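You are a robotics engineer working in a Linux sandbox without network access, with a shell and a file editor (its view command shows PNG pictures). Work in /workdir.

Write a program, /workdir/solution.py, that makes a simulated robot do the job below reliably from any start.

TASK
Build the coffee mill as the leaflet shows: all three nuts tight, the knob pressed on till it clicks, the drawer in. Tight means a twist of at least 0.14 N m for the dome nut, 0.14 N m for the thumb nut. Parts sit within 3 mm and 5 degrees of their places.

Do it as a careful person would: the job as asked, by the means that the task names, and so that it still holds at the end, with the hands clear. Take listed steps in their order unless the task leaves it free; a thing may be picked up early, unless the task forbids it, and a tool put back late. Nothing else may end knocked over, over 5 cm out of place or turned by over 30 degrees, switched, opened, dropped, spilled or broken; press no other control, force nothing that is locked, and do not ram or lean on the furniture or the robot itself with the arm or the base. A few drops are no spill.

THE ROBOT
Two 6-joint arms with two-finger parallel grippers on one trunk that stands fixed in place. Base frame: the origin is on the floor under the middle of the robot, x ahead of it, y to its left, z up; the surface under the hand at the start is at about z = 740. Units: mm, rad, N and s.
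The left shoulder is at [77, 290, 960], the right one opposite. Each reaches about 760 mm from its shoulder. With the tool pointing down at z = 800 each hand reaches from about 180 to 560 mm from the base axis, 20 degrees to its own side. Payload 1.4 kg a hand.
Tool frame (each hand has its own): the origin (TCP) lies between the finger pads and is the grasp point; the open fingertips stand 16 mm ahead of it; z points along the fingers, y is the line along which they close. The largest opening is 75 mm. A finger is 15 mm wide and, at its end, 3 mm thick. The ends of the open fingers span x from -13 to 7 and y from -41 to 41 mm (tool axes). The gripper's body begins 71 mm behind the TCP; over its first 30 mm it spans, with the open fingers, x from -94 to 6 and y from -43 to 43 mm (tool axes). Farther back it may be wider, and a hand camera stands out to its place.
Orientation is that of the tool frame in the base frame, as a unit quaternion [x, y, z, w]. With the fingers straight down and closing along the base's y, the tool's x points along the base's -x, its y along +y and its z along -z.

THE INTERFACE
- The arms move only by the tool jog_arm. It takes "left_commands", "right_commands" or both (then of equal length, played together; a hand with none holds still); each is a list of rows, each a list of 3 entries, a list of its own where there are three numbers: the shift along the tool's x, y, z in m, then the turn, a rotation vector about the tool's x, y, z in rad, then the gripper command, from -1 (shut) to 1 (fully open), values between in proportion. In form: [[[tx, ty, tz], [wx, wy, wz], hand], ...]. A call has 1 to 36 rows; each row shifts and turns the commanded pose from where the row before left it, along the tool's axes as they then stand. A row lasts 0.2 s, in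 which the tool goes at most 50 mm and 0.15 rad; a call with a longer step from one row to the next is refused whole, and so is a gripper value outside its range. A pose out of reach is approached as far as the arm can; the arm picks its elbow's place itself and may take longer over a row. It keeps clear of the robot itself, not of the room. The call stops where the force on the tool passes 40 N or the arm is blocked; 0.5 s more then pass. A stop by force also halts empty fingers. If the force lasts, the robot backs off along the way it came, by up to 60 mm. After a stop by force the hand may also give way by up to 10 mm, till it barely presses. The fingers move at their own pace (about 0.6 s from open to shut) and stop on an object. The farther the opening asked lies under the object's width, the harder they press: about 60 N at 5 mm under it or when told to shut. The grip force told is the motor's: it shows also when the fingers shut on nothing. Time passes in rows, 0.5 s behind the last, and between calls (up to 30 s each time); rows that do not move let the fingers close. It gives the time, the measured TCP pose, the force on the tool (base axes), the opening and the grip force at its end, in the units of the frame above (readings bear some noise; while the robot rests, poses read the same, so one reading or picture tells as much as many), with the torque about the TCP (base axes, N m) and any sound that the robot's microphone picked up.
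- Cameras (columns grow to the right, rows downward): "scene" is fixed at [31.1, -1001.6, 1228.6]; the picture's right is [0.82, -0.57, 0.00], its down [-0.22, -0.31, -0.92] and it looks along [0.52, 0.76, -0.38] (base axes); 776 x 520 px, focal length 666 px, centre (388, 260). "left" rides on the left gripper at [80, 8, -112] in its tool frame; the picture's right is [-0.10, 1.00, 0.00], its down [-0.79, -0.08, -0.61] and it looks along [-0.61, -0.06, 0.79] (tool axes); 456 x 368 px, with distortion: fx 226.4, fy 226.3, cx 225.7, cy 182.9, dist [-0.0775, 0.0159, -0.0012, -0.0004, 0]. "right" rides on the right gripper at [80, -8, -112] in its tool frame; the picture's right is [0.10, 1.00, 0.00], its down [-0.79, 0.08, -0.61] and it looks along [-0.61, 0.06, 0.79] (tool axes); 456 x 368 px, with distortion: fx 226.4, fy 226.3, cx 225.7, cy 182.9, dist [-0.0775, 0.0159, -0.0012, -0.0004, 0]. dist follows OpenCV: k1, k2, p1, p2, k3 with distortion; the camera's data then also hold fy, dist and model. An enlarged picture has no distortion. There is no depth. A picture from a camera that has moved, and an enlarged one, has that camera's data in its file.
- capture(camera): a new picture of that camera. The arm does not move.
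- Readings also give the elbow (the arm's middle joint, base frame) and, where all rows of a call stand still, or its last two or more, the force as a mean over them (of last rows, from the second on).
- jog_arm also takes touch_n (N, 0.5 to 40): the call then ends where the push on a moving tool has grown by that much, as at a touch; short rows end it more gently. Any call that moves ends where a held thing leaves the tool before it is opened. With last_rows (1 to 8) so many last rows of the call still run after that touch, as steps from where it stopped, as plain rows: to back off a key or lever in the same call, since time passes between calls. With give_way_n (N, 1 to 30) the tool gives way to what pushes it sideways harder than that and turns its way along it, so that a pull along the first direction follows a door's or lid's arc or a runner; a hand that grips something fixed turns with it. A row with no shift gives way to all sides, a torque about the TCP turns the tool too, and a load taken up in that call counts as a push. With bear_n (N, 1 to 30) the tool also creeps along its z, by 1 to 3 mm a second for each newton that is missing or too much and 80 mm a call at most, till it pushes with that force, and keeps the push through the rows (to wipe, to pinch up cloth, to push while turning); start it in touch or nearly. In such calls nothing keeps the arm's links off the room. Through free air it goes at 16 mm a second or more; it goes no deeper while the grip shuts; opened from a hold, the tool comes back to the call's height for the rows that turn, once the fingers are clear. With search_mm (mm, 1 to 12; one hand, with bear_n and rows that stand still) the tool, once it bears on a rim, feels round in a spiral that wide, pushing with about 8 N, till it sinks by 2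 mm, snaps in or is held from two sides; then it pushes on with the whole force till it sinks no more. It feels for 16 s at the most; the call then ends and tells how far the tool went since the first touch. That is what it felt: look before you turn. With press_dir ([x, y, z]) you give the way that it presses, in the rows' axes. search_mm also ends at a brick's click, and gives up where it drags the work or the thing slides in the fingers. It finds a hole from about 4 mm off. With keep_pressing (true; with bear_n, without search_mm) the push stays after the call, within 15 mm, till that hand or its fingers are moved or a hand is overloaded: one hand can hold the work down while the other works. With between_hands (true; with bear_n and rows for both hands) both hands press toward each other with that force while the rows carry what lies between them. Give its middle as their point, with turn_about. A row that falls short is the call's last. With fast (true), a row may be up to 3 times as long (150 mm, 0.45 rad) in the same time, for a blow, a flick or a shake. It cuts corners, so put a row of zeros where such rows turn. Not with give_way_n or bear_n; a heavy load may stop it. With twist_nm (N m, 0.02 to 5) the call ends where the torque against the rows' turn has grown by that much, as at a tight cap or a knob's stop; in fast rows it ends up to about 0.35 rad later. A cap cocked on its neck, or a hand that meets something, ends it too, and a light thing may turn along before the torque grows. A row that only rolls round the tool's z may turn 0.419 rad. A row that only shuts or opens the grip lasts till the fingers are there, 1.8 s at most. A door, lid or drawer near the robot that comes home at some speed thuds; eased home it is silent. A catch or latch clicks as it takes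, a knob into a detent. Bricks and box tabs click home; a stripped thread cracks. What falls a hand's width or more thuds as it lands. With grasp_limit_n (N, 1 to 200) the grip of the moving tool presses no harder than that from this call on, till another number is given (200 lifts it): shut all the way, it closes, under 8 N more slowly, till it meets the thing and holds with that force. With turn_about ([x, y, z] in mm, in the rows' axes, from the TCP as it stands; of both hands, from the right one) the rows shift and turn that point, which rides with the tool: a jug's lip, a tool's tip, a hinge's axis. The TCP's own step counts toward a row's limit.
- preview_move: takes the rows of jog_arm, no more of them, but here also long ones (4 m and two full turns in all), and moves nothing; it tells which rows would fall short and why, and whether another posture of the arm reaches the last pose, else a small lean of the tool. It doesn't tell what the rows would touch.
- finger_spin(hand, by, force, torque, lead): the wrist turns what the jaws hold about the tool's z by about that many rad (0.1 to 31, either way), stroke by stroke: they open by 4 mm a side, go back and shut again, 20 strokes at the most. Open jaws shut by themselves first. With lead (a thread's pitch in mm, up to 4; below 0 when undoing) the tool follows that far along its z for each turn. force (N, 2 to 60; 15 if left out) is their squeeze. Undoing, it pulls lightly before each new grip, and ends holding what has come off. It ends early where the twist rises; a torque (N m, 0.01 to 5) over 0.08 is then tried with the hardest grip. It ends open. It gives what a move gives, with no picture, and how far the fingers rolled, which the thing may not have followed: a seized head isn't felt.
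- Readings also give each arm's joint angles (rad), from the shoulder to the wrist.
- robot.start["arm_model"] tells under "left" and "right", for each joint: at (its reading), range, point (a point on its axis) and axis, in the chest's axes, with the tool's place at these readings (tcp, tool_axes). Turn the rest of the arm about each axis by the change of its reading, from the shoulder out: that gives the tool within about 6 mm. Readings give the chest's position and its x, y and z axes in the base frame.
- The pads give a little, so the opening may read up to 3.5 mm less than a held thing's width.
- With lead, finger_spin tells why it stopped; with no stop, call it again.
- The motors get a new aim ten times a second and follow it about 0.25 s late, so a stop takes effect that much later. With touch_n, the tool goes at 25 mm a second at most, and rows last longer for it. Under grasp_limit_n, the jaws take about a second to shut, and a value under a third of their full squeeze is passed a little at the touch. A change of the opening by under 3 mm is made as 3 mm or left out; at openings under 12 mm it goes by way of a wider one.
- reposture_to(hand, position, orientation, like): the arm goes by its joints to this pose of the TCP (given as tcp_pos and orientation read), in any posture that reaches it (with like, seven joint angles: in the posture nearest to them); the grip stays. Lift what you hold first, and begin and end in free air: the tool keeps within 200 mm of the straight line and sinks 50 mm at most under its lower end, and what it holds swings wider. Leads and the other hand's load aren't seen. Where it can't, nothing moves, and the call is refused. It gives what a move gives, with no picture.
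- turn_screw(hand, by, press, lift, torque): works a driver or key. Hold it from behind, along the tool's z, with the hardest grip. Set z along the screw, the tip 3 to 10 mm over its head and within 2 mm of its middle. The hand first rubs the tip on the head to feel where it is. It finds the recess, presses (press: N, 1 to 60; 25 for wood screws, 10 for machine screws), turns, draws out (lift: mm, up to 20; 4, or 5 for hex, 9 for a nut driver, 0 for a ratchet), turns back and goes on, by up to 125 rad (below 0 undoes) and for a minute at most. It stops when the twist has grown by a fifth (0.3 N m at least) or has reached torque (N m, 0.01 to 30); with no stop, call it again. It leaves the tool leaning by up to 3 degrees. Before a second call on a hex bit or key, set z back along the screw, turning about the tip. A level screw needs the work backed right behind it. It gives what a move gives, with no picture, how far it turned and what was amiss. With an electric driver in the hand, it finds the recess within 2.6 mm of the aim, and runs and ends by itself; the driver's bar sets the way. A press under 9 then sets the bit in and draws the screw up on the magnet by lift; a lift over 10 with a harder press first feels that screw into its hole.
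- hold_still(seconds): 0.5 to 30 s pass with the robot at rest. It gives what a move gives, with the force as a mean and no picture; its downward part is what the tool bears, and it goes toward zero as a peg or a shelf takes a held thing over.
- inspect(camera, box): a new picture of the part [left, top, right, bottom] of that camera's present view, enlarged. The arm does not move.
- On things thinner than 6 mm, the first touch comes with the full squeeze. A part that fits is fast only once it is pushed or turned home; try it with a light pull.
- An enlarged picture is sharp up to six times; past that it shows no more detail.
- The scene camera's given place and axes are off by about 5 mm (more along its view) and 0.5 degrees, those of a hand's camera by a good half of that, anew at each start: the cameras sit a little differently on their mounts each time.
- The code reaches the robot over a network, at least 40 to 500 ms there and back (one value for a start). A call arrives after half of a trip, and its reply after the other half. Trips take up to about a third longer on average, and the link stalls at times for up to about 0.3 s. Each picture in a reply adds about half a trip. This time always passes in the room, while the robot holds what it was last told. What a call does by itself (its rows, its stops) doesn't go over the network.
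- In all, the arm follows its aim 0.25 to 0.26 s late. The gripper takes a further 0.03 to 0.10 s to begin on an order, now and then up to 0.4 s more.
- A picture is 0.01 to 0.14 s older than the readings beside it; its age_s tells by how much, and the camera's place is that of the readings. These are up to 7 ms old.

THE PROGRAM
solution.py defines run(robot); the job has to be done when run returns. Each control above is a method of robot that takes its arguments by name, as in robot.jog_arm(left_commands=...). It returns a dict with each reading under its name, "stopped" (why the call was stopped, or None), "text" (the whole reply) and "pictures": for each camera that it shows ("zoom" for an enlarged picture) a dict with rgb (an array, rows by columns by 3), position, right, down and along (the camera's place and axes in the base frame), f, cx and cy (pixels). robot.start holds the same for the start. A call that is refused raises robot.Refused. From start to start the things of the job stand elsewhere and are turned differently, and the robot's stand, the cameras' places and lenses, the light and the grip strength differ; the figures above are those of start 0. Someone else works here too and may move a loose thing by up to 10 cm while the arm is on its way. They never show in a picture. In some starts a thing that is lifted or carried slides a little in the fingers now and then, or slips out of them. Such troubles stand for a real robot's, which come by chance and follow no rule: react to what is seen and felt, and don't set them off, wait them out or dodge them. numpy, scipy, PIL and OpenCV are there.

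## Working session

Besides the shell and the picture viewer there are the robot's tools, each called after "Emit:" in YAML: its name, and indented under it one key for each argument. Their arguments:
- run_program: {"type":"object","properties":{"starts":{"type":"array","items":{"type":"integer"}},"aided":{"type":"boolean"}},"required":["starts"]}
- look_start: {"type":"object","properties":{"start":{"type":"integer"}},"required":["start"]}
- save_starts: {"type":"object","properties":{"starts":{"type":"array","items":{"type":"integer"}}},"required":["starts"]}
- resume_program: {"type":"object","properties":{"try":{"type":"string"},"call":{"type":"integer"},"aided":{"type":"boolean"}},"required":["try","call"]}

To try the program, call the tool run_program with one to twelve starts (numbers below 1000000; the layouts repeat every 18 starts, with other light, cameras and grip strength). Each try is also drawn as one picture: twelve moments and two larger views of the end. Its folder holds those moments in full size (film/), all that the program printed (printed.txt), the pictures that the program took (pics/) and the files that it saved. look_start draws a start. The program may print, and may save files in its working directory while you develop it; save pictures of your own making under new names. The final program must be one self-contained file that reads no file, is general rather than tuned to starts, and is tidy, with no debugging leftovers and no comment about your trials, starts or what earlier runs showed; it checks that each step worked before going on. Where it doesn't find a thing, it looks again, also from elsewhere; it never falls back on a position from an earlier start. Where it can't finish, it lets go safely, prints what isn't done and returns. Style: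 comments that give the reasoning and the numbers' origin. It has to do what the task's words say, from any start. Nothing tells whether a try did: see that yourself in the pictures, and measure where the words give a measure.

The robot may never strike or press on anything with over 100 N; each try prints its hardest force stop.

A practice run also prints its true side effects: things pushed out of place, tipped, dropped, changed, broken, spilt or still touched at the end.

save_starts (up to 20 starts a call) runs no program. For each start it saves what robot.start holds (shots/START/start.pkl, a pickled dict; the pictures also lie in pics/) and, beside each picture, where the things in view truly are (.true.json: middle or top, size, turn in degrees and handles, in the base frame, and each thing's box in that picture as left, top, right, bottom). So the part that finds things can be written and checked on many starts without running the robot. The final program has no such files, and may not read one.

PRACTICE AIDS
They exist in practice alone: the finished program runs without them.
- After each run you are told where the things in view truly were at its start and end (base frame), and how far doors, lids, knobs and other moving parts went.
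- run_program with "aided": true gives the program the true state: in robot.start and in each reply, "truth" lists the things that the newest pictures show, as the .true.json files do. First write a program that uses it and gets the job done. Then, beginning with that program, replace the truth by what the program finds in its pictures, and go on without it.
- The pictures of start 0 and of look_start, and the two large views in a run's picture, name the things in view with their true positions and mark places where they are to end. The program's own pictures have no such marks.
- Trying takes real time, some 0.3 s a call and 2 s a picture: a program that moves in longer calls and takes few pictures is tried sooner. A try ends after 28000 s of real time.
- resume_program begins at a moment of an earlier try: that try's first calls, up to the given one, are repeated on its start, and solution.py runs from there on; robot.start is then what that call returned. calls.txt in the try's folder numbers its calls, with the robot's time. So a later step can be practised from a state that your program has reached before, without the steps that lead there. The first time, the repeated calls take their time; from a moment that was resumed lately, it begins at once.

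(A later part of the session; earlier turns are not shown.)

Emit:
run_program:
  starts: [90,91,93,94,95,96,100,101,103,104,105,106]
  aided: false

```text
start 90: the program ran to its end; ended at 2111 s after 1311 calls; force stops 0; side effects: none; picture: runs/048_start90/film.png
truly, at the start (base frame, mm): mill box middle [538.0, -79.0, 792.0], turned 91.0 degrees; burr spindle middle [494.0, 228.0, 749.0], turned 84.0 degrees; ring burr middle [378.0, -178.0, 756.0], turned -130.0 degrees; mill hopper middle [742.0, 231.0, 771.0], turned -108.0 degrees; hopper lid middle [589.0, 326.0, 748.0], turned -144.0 degrees; spacer sleeve middle [373.0, -48.0, 746.0], turned 115.0 degrees; grind setting ring middle [360.0, 52.0, 744.0], turned -106.0 degrees; mill crank middle [493.0, -565.0, 752.0], turned -64.0 degrees; grounds drawer middle [481.0, -337.0, 760.0], turned -61.0 degrees; thumb nut middle [490.0, 122.0, 746.0], turned 54.0 degrees; thumb nut middle [660.0, -145.0, 746.0], turned -100.0 degrees; dome nut middle [629.0, -285.0, 749.0], turned -88.0 degrees; crank knob middle [323.0, -331.0, 753.0], turned -163.0 degrees
truly, at the end (base frame, mm): mill box middle [397.0, 141.0, 792.0], turned -161.0 degrees; ring burr middle [398.0, 141.0, 824.0], turned -98.0 degrees; mill hopper middle [397.0, 141.0, 860.0], turned -117.0 degrees; hopper lid middle [398.0, 142.0, 881.0], turned -172.0 degrees; spacer sleeve middle [397.0, 141.0, 897.0], turned -8.0 degrees; grind setting ring middle [396.0, 141.0, 907.0], turned -47.0 degrees; mill crank middle [355.0, 128.0, 922.0], turned -162.0 degrees; grounds drawer middle [390.0, 166.0, 772.0], turned -161.0 degrees; thumb nut middle [431.0, 210.0, 842.0], turned 70.0 degrees; dome nut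 middle [396.0, 141.0, 928.0], turned -95.0 degrees; crank knob middle [315.0, 115.0, 937.0], turned 82.0 degrees

start 91: the program ran to its end; ended at 2289 s after 1343 calls; force stops 0; side effects: none; picture: runs/048_start91/film.png
truly, at the start (base frame, mm): mill box middle [564.0, 16.0, 792.0], turned 126.0 degrees; burr spindle middle [387.0, 232.0, 757.0], turned 174.0 degrees; ring burr middle [680.0, 296.0, 756.0], turned -148.0 degrees; mill hopper middle [507.0, 298.0, 771.0], turned 94.0 degrees; hopper lid middle [396.0, 307.0, 748.0], turned 93.0 degrees; spacer sleeve middle [337.0, 85.0, 746.0], turned -79.0 degrees; grind setting ring middle [404.0, 112.0, 744.0], turned -22.0 degrees; mill crank middle [377.0, -13.0, 752.0], turned -73.0 degrees; grounds drawer middle [580.0, -285.0, 760.0], turned 115.0 degrees; thumb nut middle [400.0, -155.0, 746.0], turned -82.0 degrees; thumb nut middle [298.0, -99.0, 746.0], turned -35.0 degrees; dome nut middle [323.0, 257.0, 749.0], turned 168.0 degrees; crank knob middle [418.0, -302.0, 753.0], turned -140.0 degrees
truly, at the end (base frame, mm): mill box middle [373.0, 133.0, 792.0], turned -163.0 degrees; ring burr middle [374.0, 132.0, 824.0], turned 156.0 degrees; mill hopper middle [373.0, 132.0, 860.0], turned 62.0 degrees; hopper lid middle [374.0, 132.0, 881.0], turned 62.0 degrees; spacer sleeve middle [373.0, 132.0, 897.0], turned -71.0 degrees; grind setting ring middle [373.0, 132.0, 907.0], turned -79.0 degrees; mill crank middle [331.0, 120.0, 922.0], turned -164.0 degrees; grounds drawer middle [366.0, 158.0, 772.0], turned -163.0 degrees; thumb nut middle [337.0, 65.0, 842.0], turned -145.0 degrees; thumb nut middle [409.0, 200.0, 842.0], turned 161.0 degrees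; dome nut middle [372.0, 132.0, 928.0], turned -6.0 degrees; crank knob middle [290.0, 108.0, 937.0], turned 110.0 degrees
Trying again: the setting ring is not where it should be.
Trying again: the drawer is not shut.

start 93: the program ran to its end; ended at 2330 s after 1473 calls; force stops 0; side effects: none; picture: runs/048_start93/film.png
truly, at the start (base frame, mm): mill box middle [627.0, 1.0, 792.0], turned -88.0 degrees; burr spindle middle [415.0, 35.0, 749.0], turned -86.0 degrees; ring burr middle [532.0, 154.0, 756.0], turned 102.0 degrees; mill hopper middle [573.0, 309.0, 771.0], turned -140.0 degrees; hopper lid middle [406.0, 348.0, 748.0], turned 20.0 degrees; spacer sleeve middle [460.0, -94.0, 746.0], turned -104.0 degrees; grind setting ring middle [447.0, 160.0, 744.0], turned 13.0 degrees; mill crank middle [656.0, -220.0, 752.0], turned -133.0 degrees; grounds drawer middle [545.0, -437.0, 760.0], turned 40.0 degrees; thumb nut middle [459.0, -244.0, 746.0], turned -88.0 degrees; thumb nut middle [534.0, -142.0, 746.0], turned 110.0 degrees; dome nut middle [363.0, 158.0, 749.0], turned -70.0 degrees; crank knob middle [397.0, -347.0, 753.0], turned 81.0 degrees
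truly, at the end (base frame, mm): mill box middle [396.0, 135.0, 792.0], turned -162.0 degrees; ring burr middle [395.0, 136.0, 824.0], turned 42.0 degrees; mill hopper middle [396.0, 135.0, 860.0], turned -118.0 degrees; hopper lid middle [396.0, 136.0, 881.0], turned -116.0 degrees; grind setting ring middle [395.0, 135.0, 907.0], turned -151.0 degrees; mill crank middle [354.0, 122.0, 922.0], turned -163.0 degrees; grounds drawer middle [388.0, 160.0, 772.0], turned -162.0 degrees; thumb nut middle [361.0, 67.0, 842.0], turned -145.0 degrees; thumb nut middle [431.0, 203.0, 842.0], turned 143.0 degrees; dome nut middle [394.0, 135.0, 928.0], turned -140.0 degrees; crank knob middle [313.0, 109.0, 937.0], turned 82.0 degrees
Trying again: the knob is not where it should be.

start 94: the program ran to its end; ended at 2590 s after 1358 calls; force stops 0; side effects: none; picture: runs/048_start94/film.png
truly, at the start (base frame, mm): mill box middle [602.0, 110.0, 792.0], turned 65.0 degrees; burr spindle middle [244.0, 343.0, 749.0], turned 170.0 degrees; ring burr middle [350.0, -82.0, 756.0], turned 112.0 degrees; mill hopper middle [619.0, 350.0, 771.0], turned 17.0 degrees; hopper lid middle [402.0, 364.0, 748.0], turned -83.0 degrees; spacer sleeve middle [290.0, 194.0, 746.0], turned 2.0 degrees; grind setting ring middle [361.0, 269.0, 744.0], turned -31.0 degrees; mill crank middle [313.0, -201.0, 752.0], turned -25.0 degrees; grounds drawer middle [516.0, -74.0, 760.0], turned -81.0 degrees; thumb nut middle [451.0, 44.0, 746.0], turned 125.0 degrees; thumb nut middle [265.0, 77.0, 746.0], turned 8.0 degrees; dome nut middle [404.0, -6.0, 749.0], turned 144.0 degrees; crank knob middle [319.0, -4.0, 753.0], turned 34.0 degrees
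truly, at the end (base frame, mm): mill box middle [359.0, 114.0, 792.0], turned -166.0 degrees; ring burr middle [359.0, 114.0, 824.0], turned 137.0 degrees; mill hopper middle [359.0, 114.0, 860.0], turned -122.0 degrees; hopper lid middle [360.0, 114.0, 881.0], turned -131.0 degrees; spacer sleeve middle [358.0, 114.0, 897.0], turned -33.0 degrees; grind setting ring middle [358.0, 114.0, 907.0], turned -118.0 degrees; mill crank middle [316.0, 104.0, 922.0], turned -166.0 degrees; grounds drawer middle [353.0, 139.0, 772.0], turned -166.0 degrees; thumb nut middle [399.0, 179.0, 842.0], turned -64.0 degrees; thumb nut middle [319.0, 49.0, 842.0], turned -41.0 degrees; dome nut middle [357.0, 114.0, 928.0], turned 126.0 degrees
Trying again: the ring burr is not where it should be.

start 95: the program ran to its end; ended at 3089 s after 1790 calls; force stops 0; side effects: cm knob on the floor; picture: runs/048_start95/film.png
truly, at the start (base frame, mm): mill box middle [617.0, -1.0, 792.0], turned -180.0 degrees; burr spindle middle [655.0, 116.0, 755.0], turned -49.0 degrees; ring burr middle [436.0, 88.0, 756.0], turned 151.0 degrees; mill hopper middle [547.0, 241.0, 771.0], turned -164.0 degrees; hopper lid middle [364.0, 291.0, 748.0], turned 32.0 degrees; spacer sleeve middle [402.0, 191.0, 746.0], turned -78.0 degrees; grind setting ring middle [395.0, -36.0, 744.0], turned -136.0 degrees; mill crank middle [329.0, -162.0, 752.0], turned 162.0 degrees; grounds drawer middle [563.0, -231.0, 760.0], turned 131.0 degrees; thumb nut middle [423.0, -150.0, 746.0], turned 77.0 degrees; thumb nut middle [328.0, -399.0, 746.0], turned 31.0 degrees; dome nut middle [306.0, -284.0, 749.0], turned 173.0 degrees; crank knob middle [434.0, -481.0, 753.0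], turned -120.0 degrees
truly, at the end (base frame, mm): mill box middle [385.0, 123.0, 792.0], turned -155.0 degrees; mill hopper middle [385.0, 123.0, 860.0], turned -110.0 degrees; hopper lid middle [385.0, 124.0, 881.0], turned 103.0 degrees; grind setting ring middle [384.0, 123.0, 907.0], turned -41.0 degrees; mill crank middle [344.0, 107.0, 922.0], turned -158.0 degrees; grounds drawer middle [425.0, 419.0, 760.0], turned -150.0 degrees; thumb nut middle [410.0, 195.0, 842.0], turned -146.0 degrees; thumb nut middle [359.0, 51.0, 842.0], turned 57.0 degrees; dome nut middle [383.0, 123.0, 928.0], turned 178.0 degrees
Trying again: the setting ring has slipped out of the fingers.
Trying again: the fingers have missed the thumb nut.
Trying again: the sleeve has slipped out of the fingers.
Trying again: the knob does not sit right.
Trying again: the knob is not where it should be.
Trying again: no grasp was found for the knob.
Trying again: no grasp was found for the knob.
Trying again: no grasp was found for the knob.
Trying again: no grasp was found for the knob.

start 96: the program ran to its end; ended at 2076 s after 1245 calls; force stops 0; side effects: none; picture: runs/048_start96/film.png
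truly, at the start (base frame, mm): mill box middle [532.0, 50.0, 792.0], turned -92.0 degrees; burr spindle middle [316.0, 93.0, 749.0], turned -137.0 degrees; ring burr middle [715.0, 191.0, 756.0], turned 24.0 degrees; mill hopper middle [441.0, 495.0, 771.0], turned -122.0 degrees; hopper lid middle [494.0, 268.0, 748.0], turned 110.0 degrees; spacer sleeve middle [713.0, 261.0, 746.0], turned -63.0 degrees; grind setting ring middle [307.0, -98.0, 744.0], turned -16.0 degrees; mill crank middle [334.0, 147.0, 752.0], turned 161.0 degrees; grounds drawer middle [539.0, -320.0, 760.0], turned -75.0 degrees; thumb nut middle [595.0, -78.0, 746.0], turned -168.0 degrees; thumb nut middle [285.0, -24.0, 746.0], turned 53.0 degrees; dome nut middle [397.0, 1.0, 749.0], turned -4.0 degrees; crank knob middle [395.0, -75.0, 753.0], turned 52.0 degrees
truly, at the end (base frame, mm): mill box middle [364.0, 127.0, 792.0], turned -166.0 degrees; ring burr middle [365.0, 126.0, 824.0], turned -2.0 degrees; mill hopper middle [364.0, 126.0, 860.0], turned -121.0 degrees; hopper lid middle [364.0, 125.0, 881.0], turned 0.0 degrees; grind setting ring middle [363.0, 126.0, 907.0], turned -97.0 degrees; mill crank middle [321.0, 116.0, 922.0], turned -167.0 degrees; grounds drawer middle [358.0, 152.0, 772.0], turned -166.0 degrees; thumb nut middle [325.0, 61.0, 842.0], turned 125.0 degrees; thumb nut middle [404.0, 192.0, 842.0], turned -156.0 degrees; dome nut middle [362.0, 126.0, 928.0], turned -101.0 degrees; crank knob middle [279.0, 106.0, 936.0], turned 75.0 degrees
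Trying again: the lid is not where it should be.

start 100: the program ran to its end; ended at 2347 s after 1464 calls; force stops 0; side effects: none; picture: runs/048_start100/film.png
truly, at the start (base frame, mm): mill box middle [579.0, -114.0, 792.0], turned -174.0 degrees; burr spindle middle [516.0, 275.0, 749.0], turned -142.0 degrees; ring burr middle [363.0, 195.0, 756.0], turned 38.0 degrees; mill hopper middle [689.0, 303.0, 771.0], turned 132.0 degrees; hopper lid middle [480.0, 90.0, 748.0], turned -8.0 degrees; spacer sleeve middle [376.0, -207.0, 746.0], turned 8.0 degrees; grind setting ring middle [451.0, -124.0, 744.0], turned -109.0 degrees; mill crank middle [453.0, -441.0, 752.0], turned -114.0 degrees; grounds drawer middle [514.0, -289.0, 760.0], turned -94.0 degrees; thumb nut middle [374.0, 0.0, 746.0], turned 28.0 degrees; thumb nut middle [353.0, -414.0, 746.0], turned 137.0 degrees; dome nut middle [337.0, -272.0, 749.0], turned -149.0 degrees; crank knob middle [642.0, -372.0, 753.0], turned 11.0 degrees
truly, at the end (base frame, mm): mill box middle [403.0, 160.0, 792.0], turned -159.0 degrees; ring burr middle [403.0, 161.0, 824.0], turned -122.0 degrees; mill hopper middle [403.0, 160.0, 860.0], turned 66.0 degrees; hopper lid middle [403.0, 161.0, 881.0], turned -165.0 degrees; grounds drawer middle [394.0, 185.0, 772.0], turned -159.0 degrees; thumb nut middle [434.0, 230.0, 842.0], turned 173.0 degrees
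Trying again: the sleeve is not where it should be.
Trying again: the drawer is not shut.

start 101: the program ran to its end; ended at 3819 s after 1333 calls; force stops 0; side effects: none; picture: runs/048_start101/film.png
truly, at the start (base frame, mm): mill box middle [581.0, 56.0, 792.0], turned 13.0 degrees; burr spindle middle [760.0, 137.0, 749.0], turned 113.0 degrees; ring burr middle [430.0, 56.0, 756.0], turned -103.0 degrees; mill hopper middle [524.0, 422.0, 771.0], turned 80.0 degrees; hopper lid middle [358.0, 327.0, 748.0], turned 13.0 degrees; spacer sleeve middle [382.0, -131.0, 746.0], turned -79.0 degrees; grind setting ring middle [310.0, 223.0, 744.0], turned -52.0 degrees; mill crank middle [351.0, -244.0, 752.0], turned -96.0 degrees; grounds drawer middle [494.0, -323.0, 760.0], turned -3.0 degrees; thumb nut middle [290.0, -93.0, 746.0], turned 135.0 degrees; thumb nut middle [523.0, 269.0, 746.0], turned -81.0 degrees; dome nut middle [361.0, 112.0, 749.0], turned 3.0 degrees; crank knob middle [505.0, -116.0, 753.0], turned 118.0 degrees
truly, at the end (base frame, mm): mill box middle [364.0, 126.0, 792.0], turned -165.0 degrees; burr spindle middle [760.0, 137.0, 749.0], turned 113.0 degrees; ring burr middle [330.0, 564.0, 756.0], turned 17.0 degrees; mill hopper middle [524.0, 422.0, 771.0], turned 80.0 degrees; hopper lid middle [358.0, 327.0, 748.0], turned 13.0 degrees; spacer sleeve middle [382.0, -131.0, 746.0], turned -79.0 degrees; grind setting ring middle [390.0, 474.0, 744.0], turned -7.0 degrees; mill crank middle [351.0, -244.0, 752.0], turned -96.0 degrees; grounds drawer middle [505.0, -274.0, 760.0], turned 30.0 degrees; thumb nut middle [290.0, -93.0, 746.0], turned 135.0 degrees; thumb nut middle [523.0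, 269.0, 746.0], turned -81.0 degrees; dome nut middle [449.0, 295.0, 749.0], turned 35.0 degrees; crank knob middle [505.0, -116.0, 753.0], turned 118.0 degrees
Trying again: no grasp was found for the spindle.
Trying again: no grasp was found for the spindle.
Trying again: no grasp was found for the spindle.
Trying again: no grasp was found for the spindle.
Trying again: no grasp was found for the spindle.
Trying again: no grasp was found for the spindle.
Trying again: the drawer could not be picked up.
Trying again: the drawer could not be picked up.
Trying again: the drawer could not be picked up.
Trying again: the drawer could not be picked up.

start 103: the program ran to its end; ended at 2532 s after 1568 calls; force stops 0; side effects: none; picture: runs/048_start103/film.png
truly, at the start (base frame, mm): mill box middle [568.0, -30.0, 792.0], turned -101.0 degrees; burr spindle middle [357.0, -178.0, 749.0], turned 141.0 degrees; ring burr middle [431.0, 400.0, 756.0], turned -162.0 degrees; mill hopper middle [661.0, 186.0, 771.0], turned 178.0 degrees; hopper lid middle [436.0, 153.0, 748.0], turned -4.0 degrees; spacer sleeve middle [339.0, -6.0, 746.0], turned -1.0 degrees; grind setting ring middle [389.0, -6.0, 744.0], turned 74.0 degrees; mill crank middle [244.0, -203.0, 752.0], turned 51.0 degrees; grounds drawer middle [493.0, -358.0, 760.0], turned -137.0 degrees; thumb nut middle [275.0, 138.0, 746.0], turned -47.0 degrees; thumb nut middle [440.0, -212.0, 746.0], turned -87.0 degrees; dome nut middle [578.0, -150.0, 749.0], turned 67.0 degrees; crank knob middle [328.0, -394.0, 753.0], turned -146.0 degrees
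truly, at the end (base frame, mm): mill box middle [346.0, 125.0, 792.0], turned -167.0 degrees; ring burr middle [345.0, 126.0, 824.0], turned -153.0 degrees; mill hopper middle [346.0, 125.0, 860.0], turned 57.0 degrees; hopper lid middle [346.0, 126.0, 881.0], turned -31.0 degrees; grind setting ring middle [345.0, 124.0, 907.0], turned 125.0 degrees; mill crank middle [303.0, 115.0, 922.0], turned -166.0 degrees; grounds drawer middle [341.0, 151.0, 772.0], turned -167.0 degrees; thumb nut middle [387.0, 190.0, 842.0], turned 81.0 degrees; thumb nut middle [305.0, 61.0, 842.0], turned -114.0 degrees; dome nut middle [344.0, 125.0, 928.0], turned -3.0 degrees; crank knob middle [262.0, 105.0, 937.0], turned 4.0 degrees
Trying again: the knob has slipped out of the fingers.
Trying again: the drawer jams.

start 104: the program ran to its end; ended at 3355 s after 1601 calls; force stops 0; side effects: none; picture: runs/048_start104/film.png
truly, at the start (base frame, mm): mill box middle [669.0, 71.0, 792.0], turned -83.0 degrees; burr spindle middle [488.0, 178.0, 749.0], turned 119.0 degrees; ring burr middle [464.0, 37.0, 756.0], turned 33.0 degrees; mill hopper middle [764.0, 335.0, 771.0], turned -33.0 degrees; hopper lid middle [387.0, 351.0, 748.0], turned -26.0 degrees; spacer sleeve middle [421.0, 262.0, 746.0], turned -163.0 degrees; grind setting ring middle [479.0, 309.0, 744.0], turned -85.0 degrees; mill crank middle [622.0, -372.0, 752.0], turned 96.0 degrees; grounds drawer middle [596.0, -187.0, 760.0], turned -91.0 degrees; thumb nut middle [390.0, 200.0, 746.0], turned -144.0 degrees; thumb nut middle [458.0, -112.0, 746.0], turned 169.0 degrees; dome nut middle [368.0, 255.0, 749.0], turned 99.0 degrees; crank knob middle [482.0, -422.0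, 753.0], turned 96.0 degrees
truly, at the end (base frame, mm): mill box middle [414.0, 131.0, 792.0], turned -160.0 degrees; ring burr middle [413.0, 130.0, 824.0], turned -47.0 degrees; mill hopper middle [414.0, 130.0, 860.0], turned -115.0 degrees; hopper lid middle [415.0, 129.0, 881.0], turned -168.0 degrees; grind setting ring middle [413.0, 129.0, 909.0], turned -6.0 degrees; mill crank middle [399.0, 88.0, 914.0], turned -110.0 degrees; grounds drawer middle [418.0, 420.0, 760.0], turned -150.0 degrees; thumb nut middle [446.0, 200.0, 842.0], turned -34.0 degrees; thumb nut middle [381.0, 62.0, 842.0], turned 118.0 degrees; crank knob middle [482.0, -422.0, 753.0], turned 96.0 degrees
Trying again: no grasp was found for the dome nut.
Trying again: no grasp was found for the dome nut.
Trying again: no grasp was found for the dome nut.
Trying again: no grasp was found for the dome nut.
Trying again: no grasp was found for the dome nut.
Trying again: no grasp was found for the dome nut.
Trying again: the drawer does not go in.

start 105: the program ran to its end; ended at 2545 s after 1552 calls; force stops 0; side effects: none; picture: runs/048_start105/film.png
truly, at the start (base frame, mm): mill box middle [683.0, 60.0, 792.0], turned 84.0 degrees; burr spindle middle [397.0, 237.0, 749.0], turned -6.0 degrees; ring burr middle [568.0, 250.0, 756.0], turned -41.0 degrees; mill hopper middle [724.0, 357.0, 771.0], turned 18.0 degrees; hopper lid middle [534.0, 390.0, 748.0], turned 84.0 degrees; spacer sleeve middle [360.0, 145.0, 746.0], turned 9.0 degrees; grind setting ring middle [565.0, -14.0, 744.0], turned 105.0 degrees; mill crank middle [554.0, -382.0, 752.0], turned -73.0 degrees; grounds drawer middle [488.0, -198.0, 760.0], turned 103.0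 degrees; thumb nut middle [417.0, 116.0, 746.0], turned -135.0 degrees; thumb nut middle [511.0, 69.0, 746.0], turned 138.0 degrees; dome nut middle [431.0, -329.0, 749.0], turned 98.0 degrees; crank knob middle [358.0, -385.0, 753.0], turned 175.0 degrees
truly, at the end (base frame, mm): mill box middle [398.0, 159.0, 792.0], turned -158.0 degrees; ring burr middle [398.0, 160.0, 824.0], turned -61.0 degrees; mill hopper middle [398.0, 159.0, 860.0], turned 66.0 degrees; hopper lid middle [397.0, 158.0, 881.0], turned -134.0 degrees; spacer sleeve middle [397.0, 158.0, 897.0], turned 62.0 degrees; grind setting ring middle [397.0, 158.0, 907.0], turned 33.0 degrees; mill crank middle [358.0, 141.0, 922.0], turned -156.0 degrees; grounds drawer middle [388.0, 183.0, 772.0], turned -158.0 degrees; thumb nut middle [367.0, 89.0, 842.0], turned 164.0 degrees; thumb nut middle [428.0, 229.0, 842.0], turned 154.0 degrees; dome nut middle [397.0, 158.0, 928.0], turned 46.0 degrees; crank knob middle [319.0, 123.0, 937.0], turned 85.0 degrees
Trying again: the spindle has slipped out of the fingers.
Trying again: the setting ring has slipped out of the fingers.
Trying again: the spindle has slipped out of the fingers.
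Trying again: the spindle has slipped out of the fingers.

start 106: the program ran to its end; ended at 2258 s after 1204 calls; force stops 0; side effects: none; picture: runs/048_start106/film.png
truly, at the start (base frame, mm): mill box middle [577.0, 100.0, 792.0], turned 33.0 degrees; burr spindle middle [483.0, 558.0, 749.0], turned 94.0 degrees; ring burr middle [457.0, 369.0, 756.0], turned 1.0 degrees; mill hopper middle [676.0, 346.0, 771.0], turned -88.0 degrees; hopper lid middle [330.0, 482.0, 748.0], turned 140.0 degrees; spacer sleeve middle [273.0, 278.0, 746.0], turned 26.0 degrees; grind setting ring middle [334.0, 155.0, 744.0], turned 67.0 degrees; mill crank middle [353.0, 345.0, 752.0], turned 75.0 degrees; grounds drawer middle [446.0, -158.0, 760.0], turned 29.0 degrees; thumb nut middle [416.0, 167.0, 746.0], turned 137.0 degrees; thumb nut middle [366.0, 47.0, 746.0], turned 96.0 degrees; dome nut middle [480.0, 262.0, 749.0], turned -174.0 degrees; crank knob middle [300.0, -110.0, 753.0], turned 169.0 degrees
truly, at the end (base frame, mm): mill box middle [361.0, 130.0, 792.0], turned -166.0 degrees; ring burr middle [360.0, 130.0, 824.0], turned 0.0 degrees; mill hopper middle [362.0, 129.0, 860.0], turned -121.0 degrees; hopper lid middle [362.0, 129.0, 881.0], turned 77.0 degrees; spacer sleeve middle [361.0, 129.0, 897.0], turned -78.0 degrees; grind setting ring middle [361.0, 129.0, 907.0], turned 10.0 degrees; mill crank middle [320.0, 118.0, 922.0], turned -165.0 degrees; grounds drawer middle [354.0, 155.0, 772.0], turned -166.0 degrees; thumb nut middle [322.0, 64.0, 842.0], turned 21.0 degrees; thumb nut middle [400.0, 195.0, 842.0], turned -129.0 degrees; dome nut middle [361.0, 129.0, 928.0], turned 82.0 degrees; crank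 knob middle [278.0, 107.0, 937.0], turned 120.0 degrees
```

```bash
cd /workdir; cp -r src /tmp/src048; grep -e '!!' -e '==' runs/048_*/out.txt | grep -v 'checkpoint' | sed 's/runs.048_start//; s/.out.txt//' | cut -c1-190 | grep -e '!!' -e 'end' -e 'turning'
```

```text
100:[730 1151s] !! TROUBLE the sleeve is not where it should be @ <lambda>>see_to>slip_on>over_spindle>bring>fetch>pick>take>find_again>miss | 
100:[1398 2225s] !! TROUBLE the drawer is not shut @ shut_drawer | 
100:== end 2347.0
101:[154 377s] !! TROUBLE no grasp was found for the spindle @ <lambda>>see_to>set_spindle>bring>fetch | 
101:[203 485s] !! TROUBLE no grasp was found for the spindle @ <lambda>>see_to>set_spindle>bring>fetch | 
101:[252 608s] !! TROUBLE no grasp was found for the spindle @ <lambda>>see_to>set_spindle>bring>fetch | 
101:[305 768s] !! TROUBLE no grasp was found for the spindle @ <lambda>>see_to>set_spindle>bring>fetch | 
101:[354 876s] !! TROUBLE no grasp was found for the spindle @ <lambda>>see_to>set_spindle>bring>fetch | 
101:[403 999s] !! TROUBLE no grasp was found for the spindle @ <lambda>>see_to>set_spindle>bring>fetch | 
101:!! GAVE UP spindle
101:[635 1682s] !! TROUBLE the drawer could not be picked up @ set_drawer>fetch | 
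101:[819 2260s] !! TROUBLE the drawer could not be picked up @ set_drawer>fetch | 
101:[1004 2833s] !! TROUBLE the drawer could not be picked up @ set_drawer>fetch | 
101:[1195 3408s] !! TROUBLE the drawer could not be picked up @ set_drawer>fetch | 
101:!! CAP
101:== end 3819.1
103:[1169 1899s] !! TROUBLE the knob has slipped out of the fingers @ press_knob>see_to>set_knob>bring>fetch>put_down>go>travel>carry | 
103:[1433 2320s] !! TROUBLE the drawer jams @ set_drawer | 
103:== end 2531.7
104:[940 1880s] !! TROUBLE no grasp was found for the dome nut @ set_dome_nut>over_spindle>bring>fetch | 
104:[990 2005s] !! TROUBLE no grasp was found for the dome nut @ set_dome_nut>over_spindle>bring>fetch | 
104:[1038 2137s] !! TROUBLE no grasp was found for the dome nut @ set_dome_nut>over_spindle>bring>fetch | 
104:[1084 2267s] !! TROUBLE no grasp was found for the dome nut @ set_dome_nut>over_spindle>bring>fetch | 
104:[1132 2400s] !! TROUBLE no grasp was found for the dome nut @ set_dome_nut>over_spindle>bring>fetch | 
104:[1180 2533s] !! TROUBLE no grasp was found for the dome nut @ set_dome_nut>over_spindle>bring>fetch | 
104:!! GAVE UP dome nut
104:[1405 2999s] !! TROUBLE the drawer does not go in @ set_drawer | 
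104:!! CAP
104:== end 3354.9
105:[87 171s] !! TROUBLE the spindle has slipped out of the fingers @ set_box>move_aside>put_down>go>travel>carry | stopped in row 20 (left hand): the held thing left the tool; the commanded
105:[207 378s] !! TROUBLE the setting ring has slipped out of the fingers @ set_box>move_aside>pick>rise>slide>carry | 
105:[332 610s] !! TROUBLE the spindle has slipped out of the fingers @ <lambda>>see_to>set_spindle>bring>fetch>put_down>go>travel>carry | heard: thud | stopped in row 18 (left hand): the hel
105:[399 744s] !! TROUBLE the spindle has slipped out of the fingers @ <lambda>>see_to>set_spindle>bring>fetch>pick>rise>slide>carry | stopped in row 5 (left hand): the held thing left the t
105:== end 2544.8
106:== end 2257.3
90:== end 2110.8
91:[94 197s] !! TROUBLE the setting ring is not where it should be @ set_box>move_aside>pick>take>find_again>miss | 
91:[1280 2166s] !! TROUBLE the drawer is not shut @ shut_drawer | 
91:== end 2289.3
93:[1220 1920s] !! TROUBLE the knob is not where it should be @ press_knob>see_to>set_knob>bring>fetch>pick>take>find_again>miss | 
93:== end 2330.4
94:[335 698s] !! TROUBLE the ring burr is not where it should be @ <lambda>>see_to>set_burr>over_spindle>bring>fetch>pick>take>find_again>miss | 
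94:== end 2590.0
95:[88 174s] !! TROUBLE the setting ring has slipped out of the fingers @ set_box>move_aside>put_down>slide>carry | stopped in row 4 (left hand): the held thing left the tool; the commanded 
95:[676 1106s] !! TROUBLE the fingers have missed the thumb nut @ <lambda>>set_thumb_nut>run_down>stroke | 
95:[871 1432s] !! TROUBLE the sleeve has slipped out of the fingers @ <lambda>>see_to>slip_on>over_spindle>bring>go>travel>carry | heard: thud | stopped in row 20 (left hand): the held thing
95:[926 1540s] == turning over sleeve (90, 0, 0) 0.25 left [447.7  300.   745.41  90.    22.5 ]
95:[929 1545s] == turning over sleeve (90, 0, 0) 0.15000000000000002 left [331.21 270.7  744.08 -60.    13.5 ]
95:[1399 2306s] !! TROUBLE the knob does not sit right @ press_knob>see_to>set_knob>set_home | heard: thud, thud
95:[1458 2412s] !! TROUBLE the knob is not where it should be @ press_knob>see_to>sits_right>miss | 
95:[1514 2530s] !! TROUBLE no grasp was found for the knob @ press_knob>see_to>set_knob>bring>fetch | 
95:[1566 2623s] !! TROUBLE no grasp was found for the knob @ press_knob>see_to>set_knob>bring>fetch | 
95:[1626 2744s] !! TROUBLE no grasp was found for the knob @ press_knob>see_to>set_knob>bring>fetch | 
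95:[1685 2862s] !! TROUBLE no grasp was found for the knob @ press_knob>see_to>set_knob>bring>fetch | 
95:!! GAVE UP knob
95:!! CAP
95:== end 3089.1
96:[603 1048s] !! TROUBLE the lid is not where it should be @ <lambda>>see_to>set_lid>over_spindle>bring>fetch>pick>take>find_again>miss | 
96:== end 2075.6
```

View /workdir/runs/048_start100/film.png

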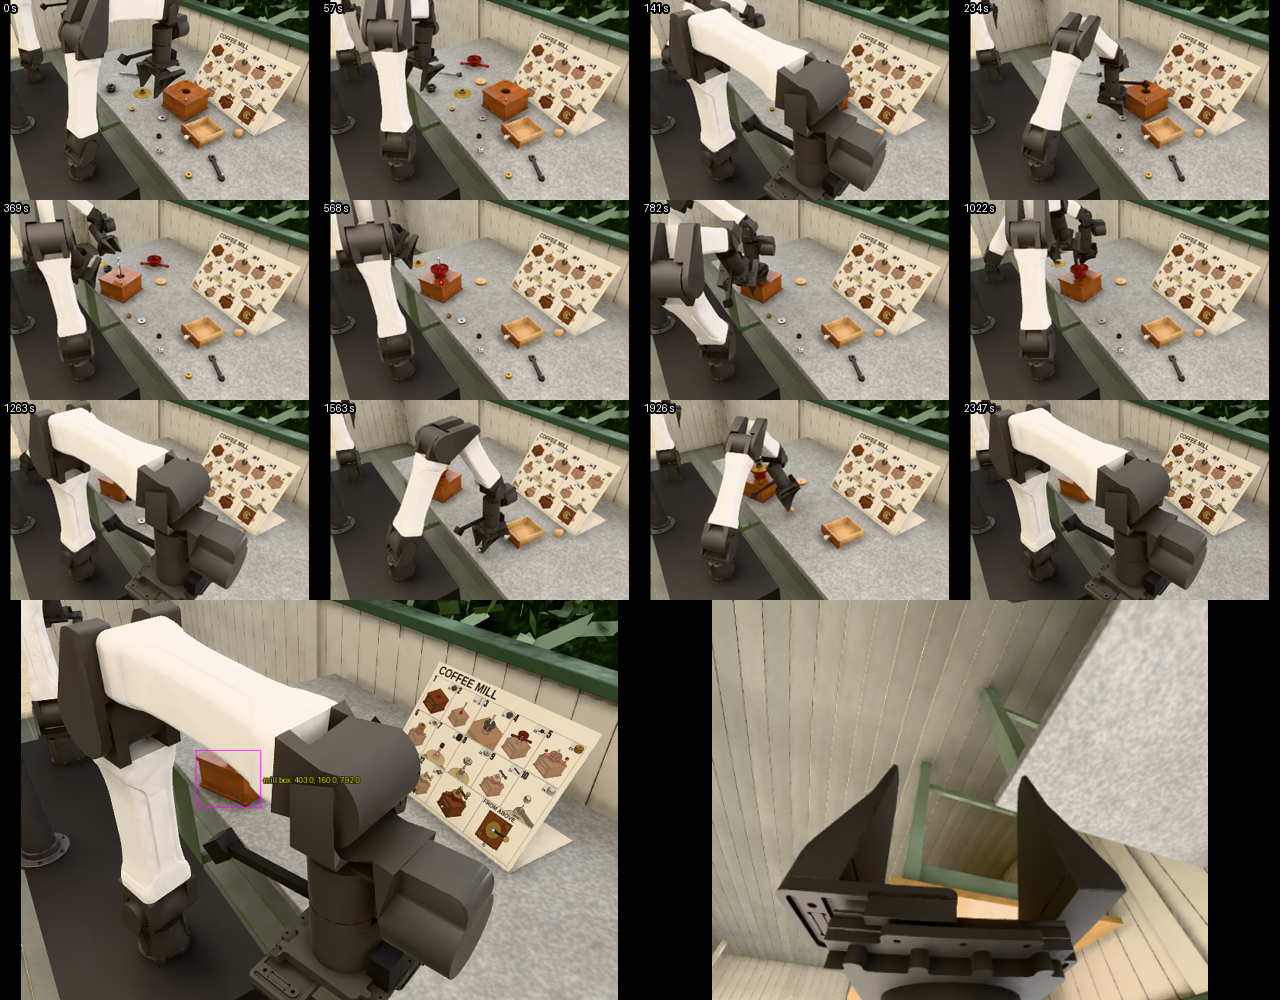

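```bash
cd /workdir && grep -n -B45 'knob does not sit right' runs/048_start95/out.txt | cut -c1-230; grep -n -A22 'knob does not sit right' runs/048_start95/out.txt | cut -c1-200
```

```text
464-[1289 2131s] twist left [ 0.65  1.34 -1.48 -0.08  0.01  4.1 ] F [-1.5  0.8  0.3] w 19.6  [0.11 0.14 0.24]
465-[1290 2132s] twist left [ 1.15  1.29 -1.51  0.02  0.15  4.65] F [-1.9  0.7 -0.7] w 19.6  [-0.01  0.05  0.28]
466-[1291 2133s] twist left [ 0.92  1.5  -1.6  -0.13 -0.08  4.43] F [-1.6  0.4 -0.3] w 19.3  [0.08 0.16 0.29]
467-[1292 2134s] twist left [ 1.5   0.87 -1.42 -0.14 -0.01  4.12] F [-1.4  0.2  0.8] w 19.3  [0.04 0.11 0.23]
468-[1293 2135s] twist left [ 0.57  0.94 -1.57 -0.13 -0.19  3.68] F [-1.5  0.6 -0.7] w 19.0  [0.03 0.19 0.12]
469-[1294 2136s] twist left [ 0.47  0.19 -1.51 -0.19 -0.21  3.15] F [-0.7  1.7  0.3] w 18.5  [0.04 0.15 0.02]
470-[1295 2137s] twist left [ 0.82  0.45 -1.52 -0.18 -0.    4.35] F [-2.   0.3  0.5] w 18.2  [0.1  0.07 0.26]
471-[1296 2138s] twist left [ 1.24  0.79 -1.76 -0.11 -0.05  4.98] F [-1.   1.  -0.9] w 18.2  [0.01 0.16 0.37]
472-[1303 2154s] back left [-1.57  1.66 -1.61 -0.01  0.22  2.67] F [-2.5  0.7 -0.5] w 36.1 
473-[1305 2161s] swung left [0. 0. 0. 0. 0. 0.] F [-0.3 -0.5  1.2] w 19.6  [-56.54  -0.42]
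474-[1311 2172s] located [True, True]
475-[1313 2172s] refit box 0.6 [-0.22 -0.18  0.    0.    0.    0.01] at [ 379.78  123.41  740.   -154.62    0.  ] snap 169
476-[1315 2172s] located [True, True]
477-[1317 2172s] refit dome nut 0.86 [-0.21 -0.19  0.2   0.    0.    0.  ] at [379.22 122.91 919.5   88.55   0.  ] snap 171
478-[1317 2172s] nut [   0.73    0.21    0.2  -116.83    0.  ]
479-[1319 2172s] located [True, True]
480-[1321 2172s] refit crank 0.68 [ 4.33  0.27 -0.49  0.01 -0.71 -7.02] at [ 379.74  123.19  910.87 -161.21    0.71] snap 173
481-== checkpoint dome nut: call 1322 t=2176.7 cpu=220
482-[1322 2177s] plan knob 8 5 relay (np.float64(1.84), 'right', 3, array([ 419.15, -497.62,  748.99,  147.22,   76.  ]), '->', array([ 309.46,  -46.39,  748.99, -153.71,   76.  ])) cpu 224
483-[1326 2189s] refit knob 0.69 [-0.45 -0.06  0.   -0.    0.   -1.28] at [ 418.7  -497.68  748.99  145.95   76.  ] snap 175
484-[1334 2201s] shut right [ 0.37 -0.49  1.17 -0.09 -0.17 -0.02] F [0.7 0.1 0.6] w 28.0 
485-[1336 2203s] lifted right [-0.11  0.1  -1.54  0.02  0.14  0.01] F [-1.   0.5 -1.4] w 28.0 
486-[1341 2217s] down right [ 0.74 -0.61 -0.64 -0.03 -0.09 -0.1 ] F [-0.7 -1.6  0.1] w 28.0 
487-[1345 2221s] refit knob 0.64 [ 4.39  0.77  0.   -0.   -0.   -6.62] at [ 314.64  -46.23  748.99 -160.31   76.  ] snap 176
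488-[1345 2221s] plan knob 9 5 direct (np.float64(0.88), 'left', 7, array([ 314.64,  -46.23,  748.99, -160.31,   76.  ]), '->', array([299.18,  95.82, 917.89, -11.21,   0.71])) cpu 227
489-[1349 2242s] refit knob 0.67 [-3.74  0.53  0.    0.    0.   -6.  ] at [ 310.91  -45.7   748.99 -166.31   76.  ] snap 177
490-[1355 2252s] shut left [-0.8  -0.67  0.46  0.01  0.3  -0.47] F [-0.5  0.4  0.4] w 28.0 
491-[1357 2254s] lifted left [ 1.35 -2.24  1.52 -0.51 -0.42 -0.03] F [ 0.7 -1.   0. ] w 28.0 
492-[1363 2282s] located [True, True]
493-[1365 2282s] refit box 0.58 [-0.03  0.38  0.    0.    0.   -0.05] at [ 379.75  123.79  740.   -154.67    0.  ] snap 178
494-[1367 2282s] located [True, True]
495-[1369 2282s] refit crank 0.64 [ 1.26 -0.2   0.11  5.31 -2.61 -8.72] at [ 380.98  123.37  910.98 -170.19    6.17] snap 180
496-[1371 2282s] located [True, True]
497-[1373 2282s] refit knob 0.85 [-2.11  0.01 -1.25 -0.81  5.19 -0.98] at [300.54  94.63 957.72 -12.24   5.16] snap 182
498-[1373 2282s] refit knob 0.89 [-0.33  0.23  0.04  0.37  0.79 -0.51] at [300.2   94.86 957.76 -12.74   5.73] snap 184
499-[1381 2294s] before left [-0.1   0.18  2.94  0.07 -0.62  0.22] F [-0.9  0.1 -0.4] w 28.0 
500-[1384 2296s] inside left [ 0.81 -0.25  0.34  0.56  1.07  0.17] F [ 0.9  0.2 -1.3] w 28.0  0
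501-[1387 2300s] pressed left [-0.65 -1.49  4.36 -0.66 -0.82 -0.49] F [-0.1  0.5  3.5] w 28.0 
502-[1389 2300s] located [True, True]
503-[1391 2300s] refit knob 0.83 [ 0.11 -0.26 -0.1  -0.48 -0.25  0.3 ] at [297.16 105.3  917.61 -11.62   1.9 ] snap 186
504-[1391 2300s] refit knob 0.82 [ 0.03 -0.03 -0.   -0.06 -0.06  0.42] at [297.19 105.27 917.6  -11.2    1.98] snap 188
505-[1391 2300s] seat [ 0.8  -2.87  5.33  0.06  1.98]
506-[1397 2306s] located [True, True]
507-[1399 2306s] refit knob 0.26 [ 1.44  5.15  8.6   1.74  1.46 -0.08] at [298.86 109.8  926.96 -11.34   0.08] snap 190
508-[1399 2306s] left [ 1.19  1.12  7.66 -0.1   0.08] [ 79.1  -21.97 186.96 143.32   0.08]
509:[1399 2306s] !! TROUBLE the knob does not sit right @ press_knob>see_to>set_knob>set_home | heard: thud, thud
509:[1399 2306s] !! TROUBLE the knob does not sit right @ press_knob>see_to>set_knob>set_home | heard: thud, thud
510-[1448 2394s] stock
511-[1452 2412s] located [True, True]
512-[1454 2412s] refit box 0.56 [ 0.37 -0.23  0.    0.    0.    0.03] at [ 379.88  123.54  740.   -154.6     0.  ] snap 192
513-[1456 2412s] located [True, True]
514-[1458 2412s] refit knob 0.17 [-2.23 -0.41  0.24  0.05 -0.18 -0.05] at [296.77 109.05 927.2  -11.32   0.13] snap 194
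515-[1458 2412s] !! TROUBLE the knob is not where it should be @ press_knob>see_to>sits_right>miss | 
516-[1509 2513s] closer knob 0.08 [350.81  21.68 748.99 -82.75  76.  ] snap 196
517-[1513 2524s] closer knob 0.36 [ 788.63 -244.53  748.99 -102.85   76.  ] snap 197
518-[1514 2530s] stock
519-[1514 2530s] plan knob 0 5 relay None cpu 270
520-[1514 2530s] !! TROUBLE no grasp was found for the knob @ press_knob>see_to>set_knob>bring>fetch | 
521-[1563 2619s] closer knob 0.43 [ 800.03 -253.63  748.99  -90.68   76.  ] snap 198
522-[1566 2623s] closer knob 0.35 [ 788.11 -244.18  748.99 -102.85   76.  ] snap 199
523-[1566 2623s] stock
524-[1566 2623s] plan knob 0 5 relay None cpu 287
525-[1566 2623s] !! TROUBLE no grasp was found for the knob @ press_knob>see_to>set_knob>bring>fetch | 
526-[1618 2721s] closer knob 0.44 [ 800.   -253.8   748.99  -91.12   76.  ] snap 200
527-[1622 2732s] closer knob 0.07 [350.93  22.43 748.99 -82.62  76.  ] snap 201
528-[1626 2744s] closer knob 0.36 [ 789.28 -244.05  748.99 -102.15   76.  ] snap 202
529-[1626 2744s] stock
530-[1626 2744s] plan knob 0 5 relay None cpu 308
531-[1626 2744s] !! TROUBLE no grasp was found for the knob @ press_knob>see_to>set_knob>bring>fetch | 
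```

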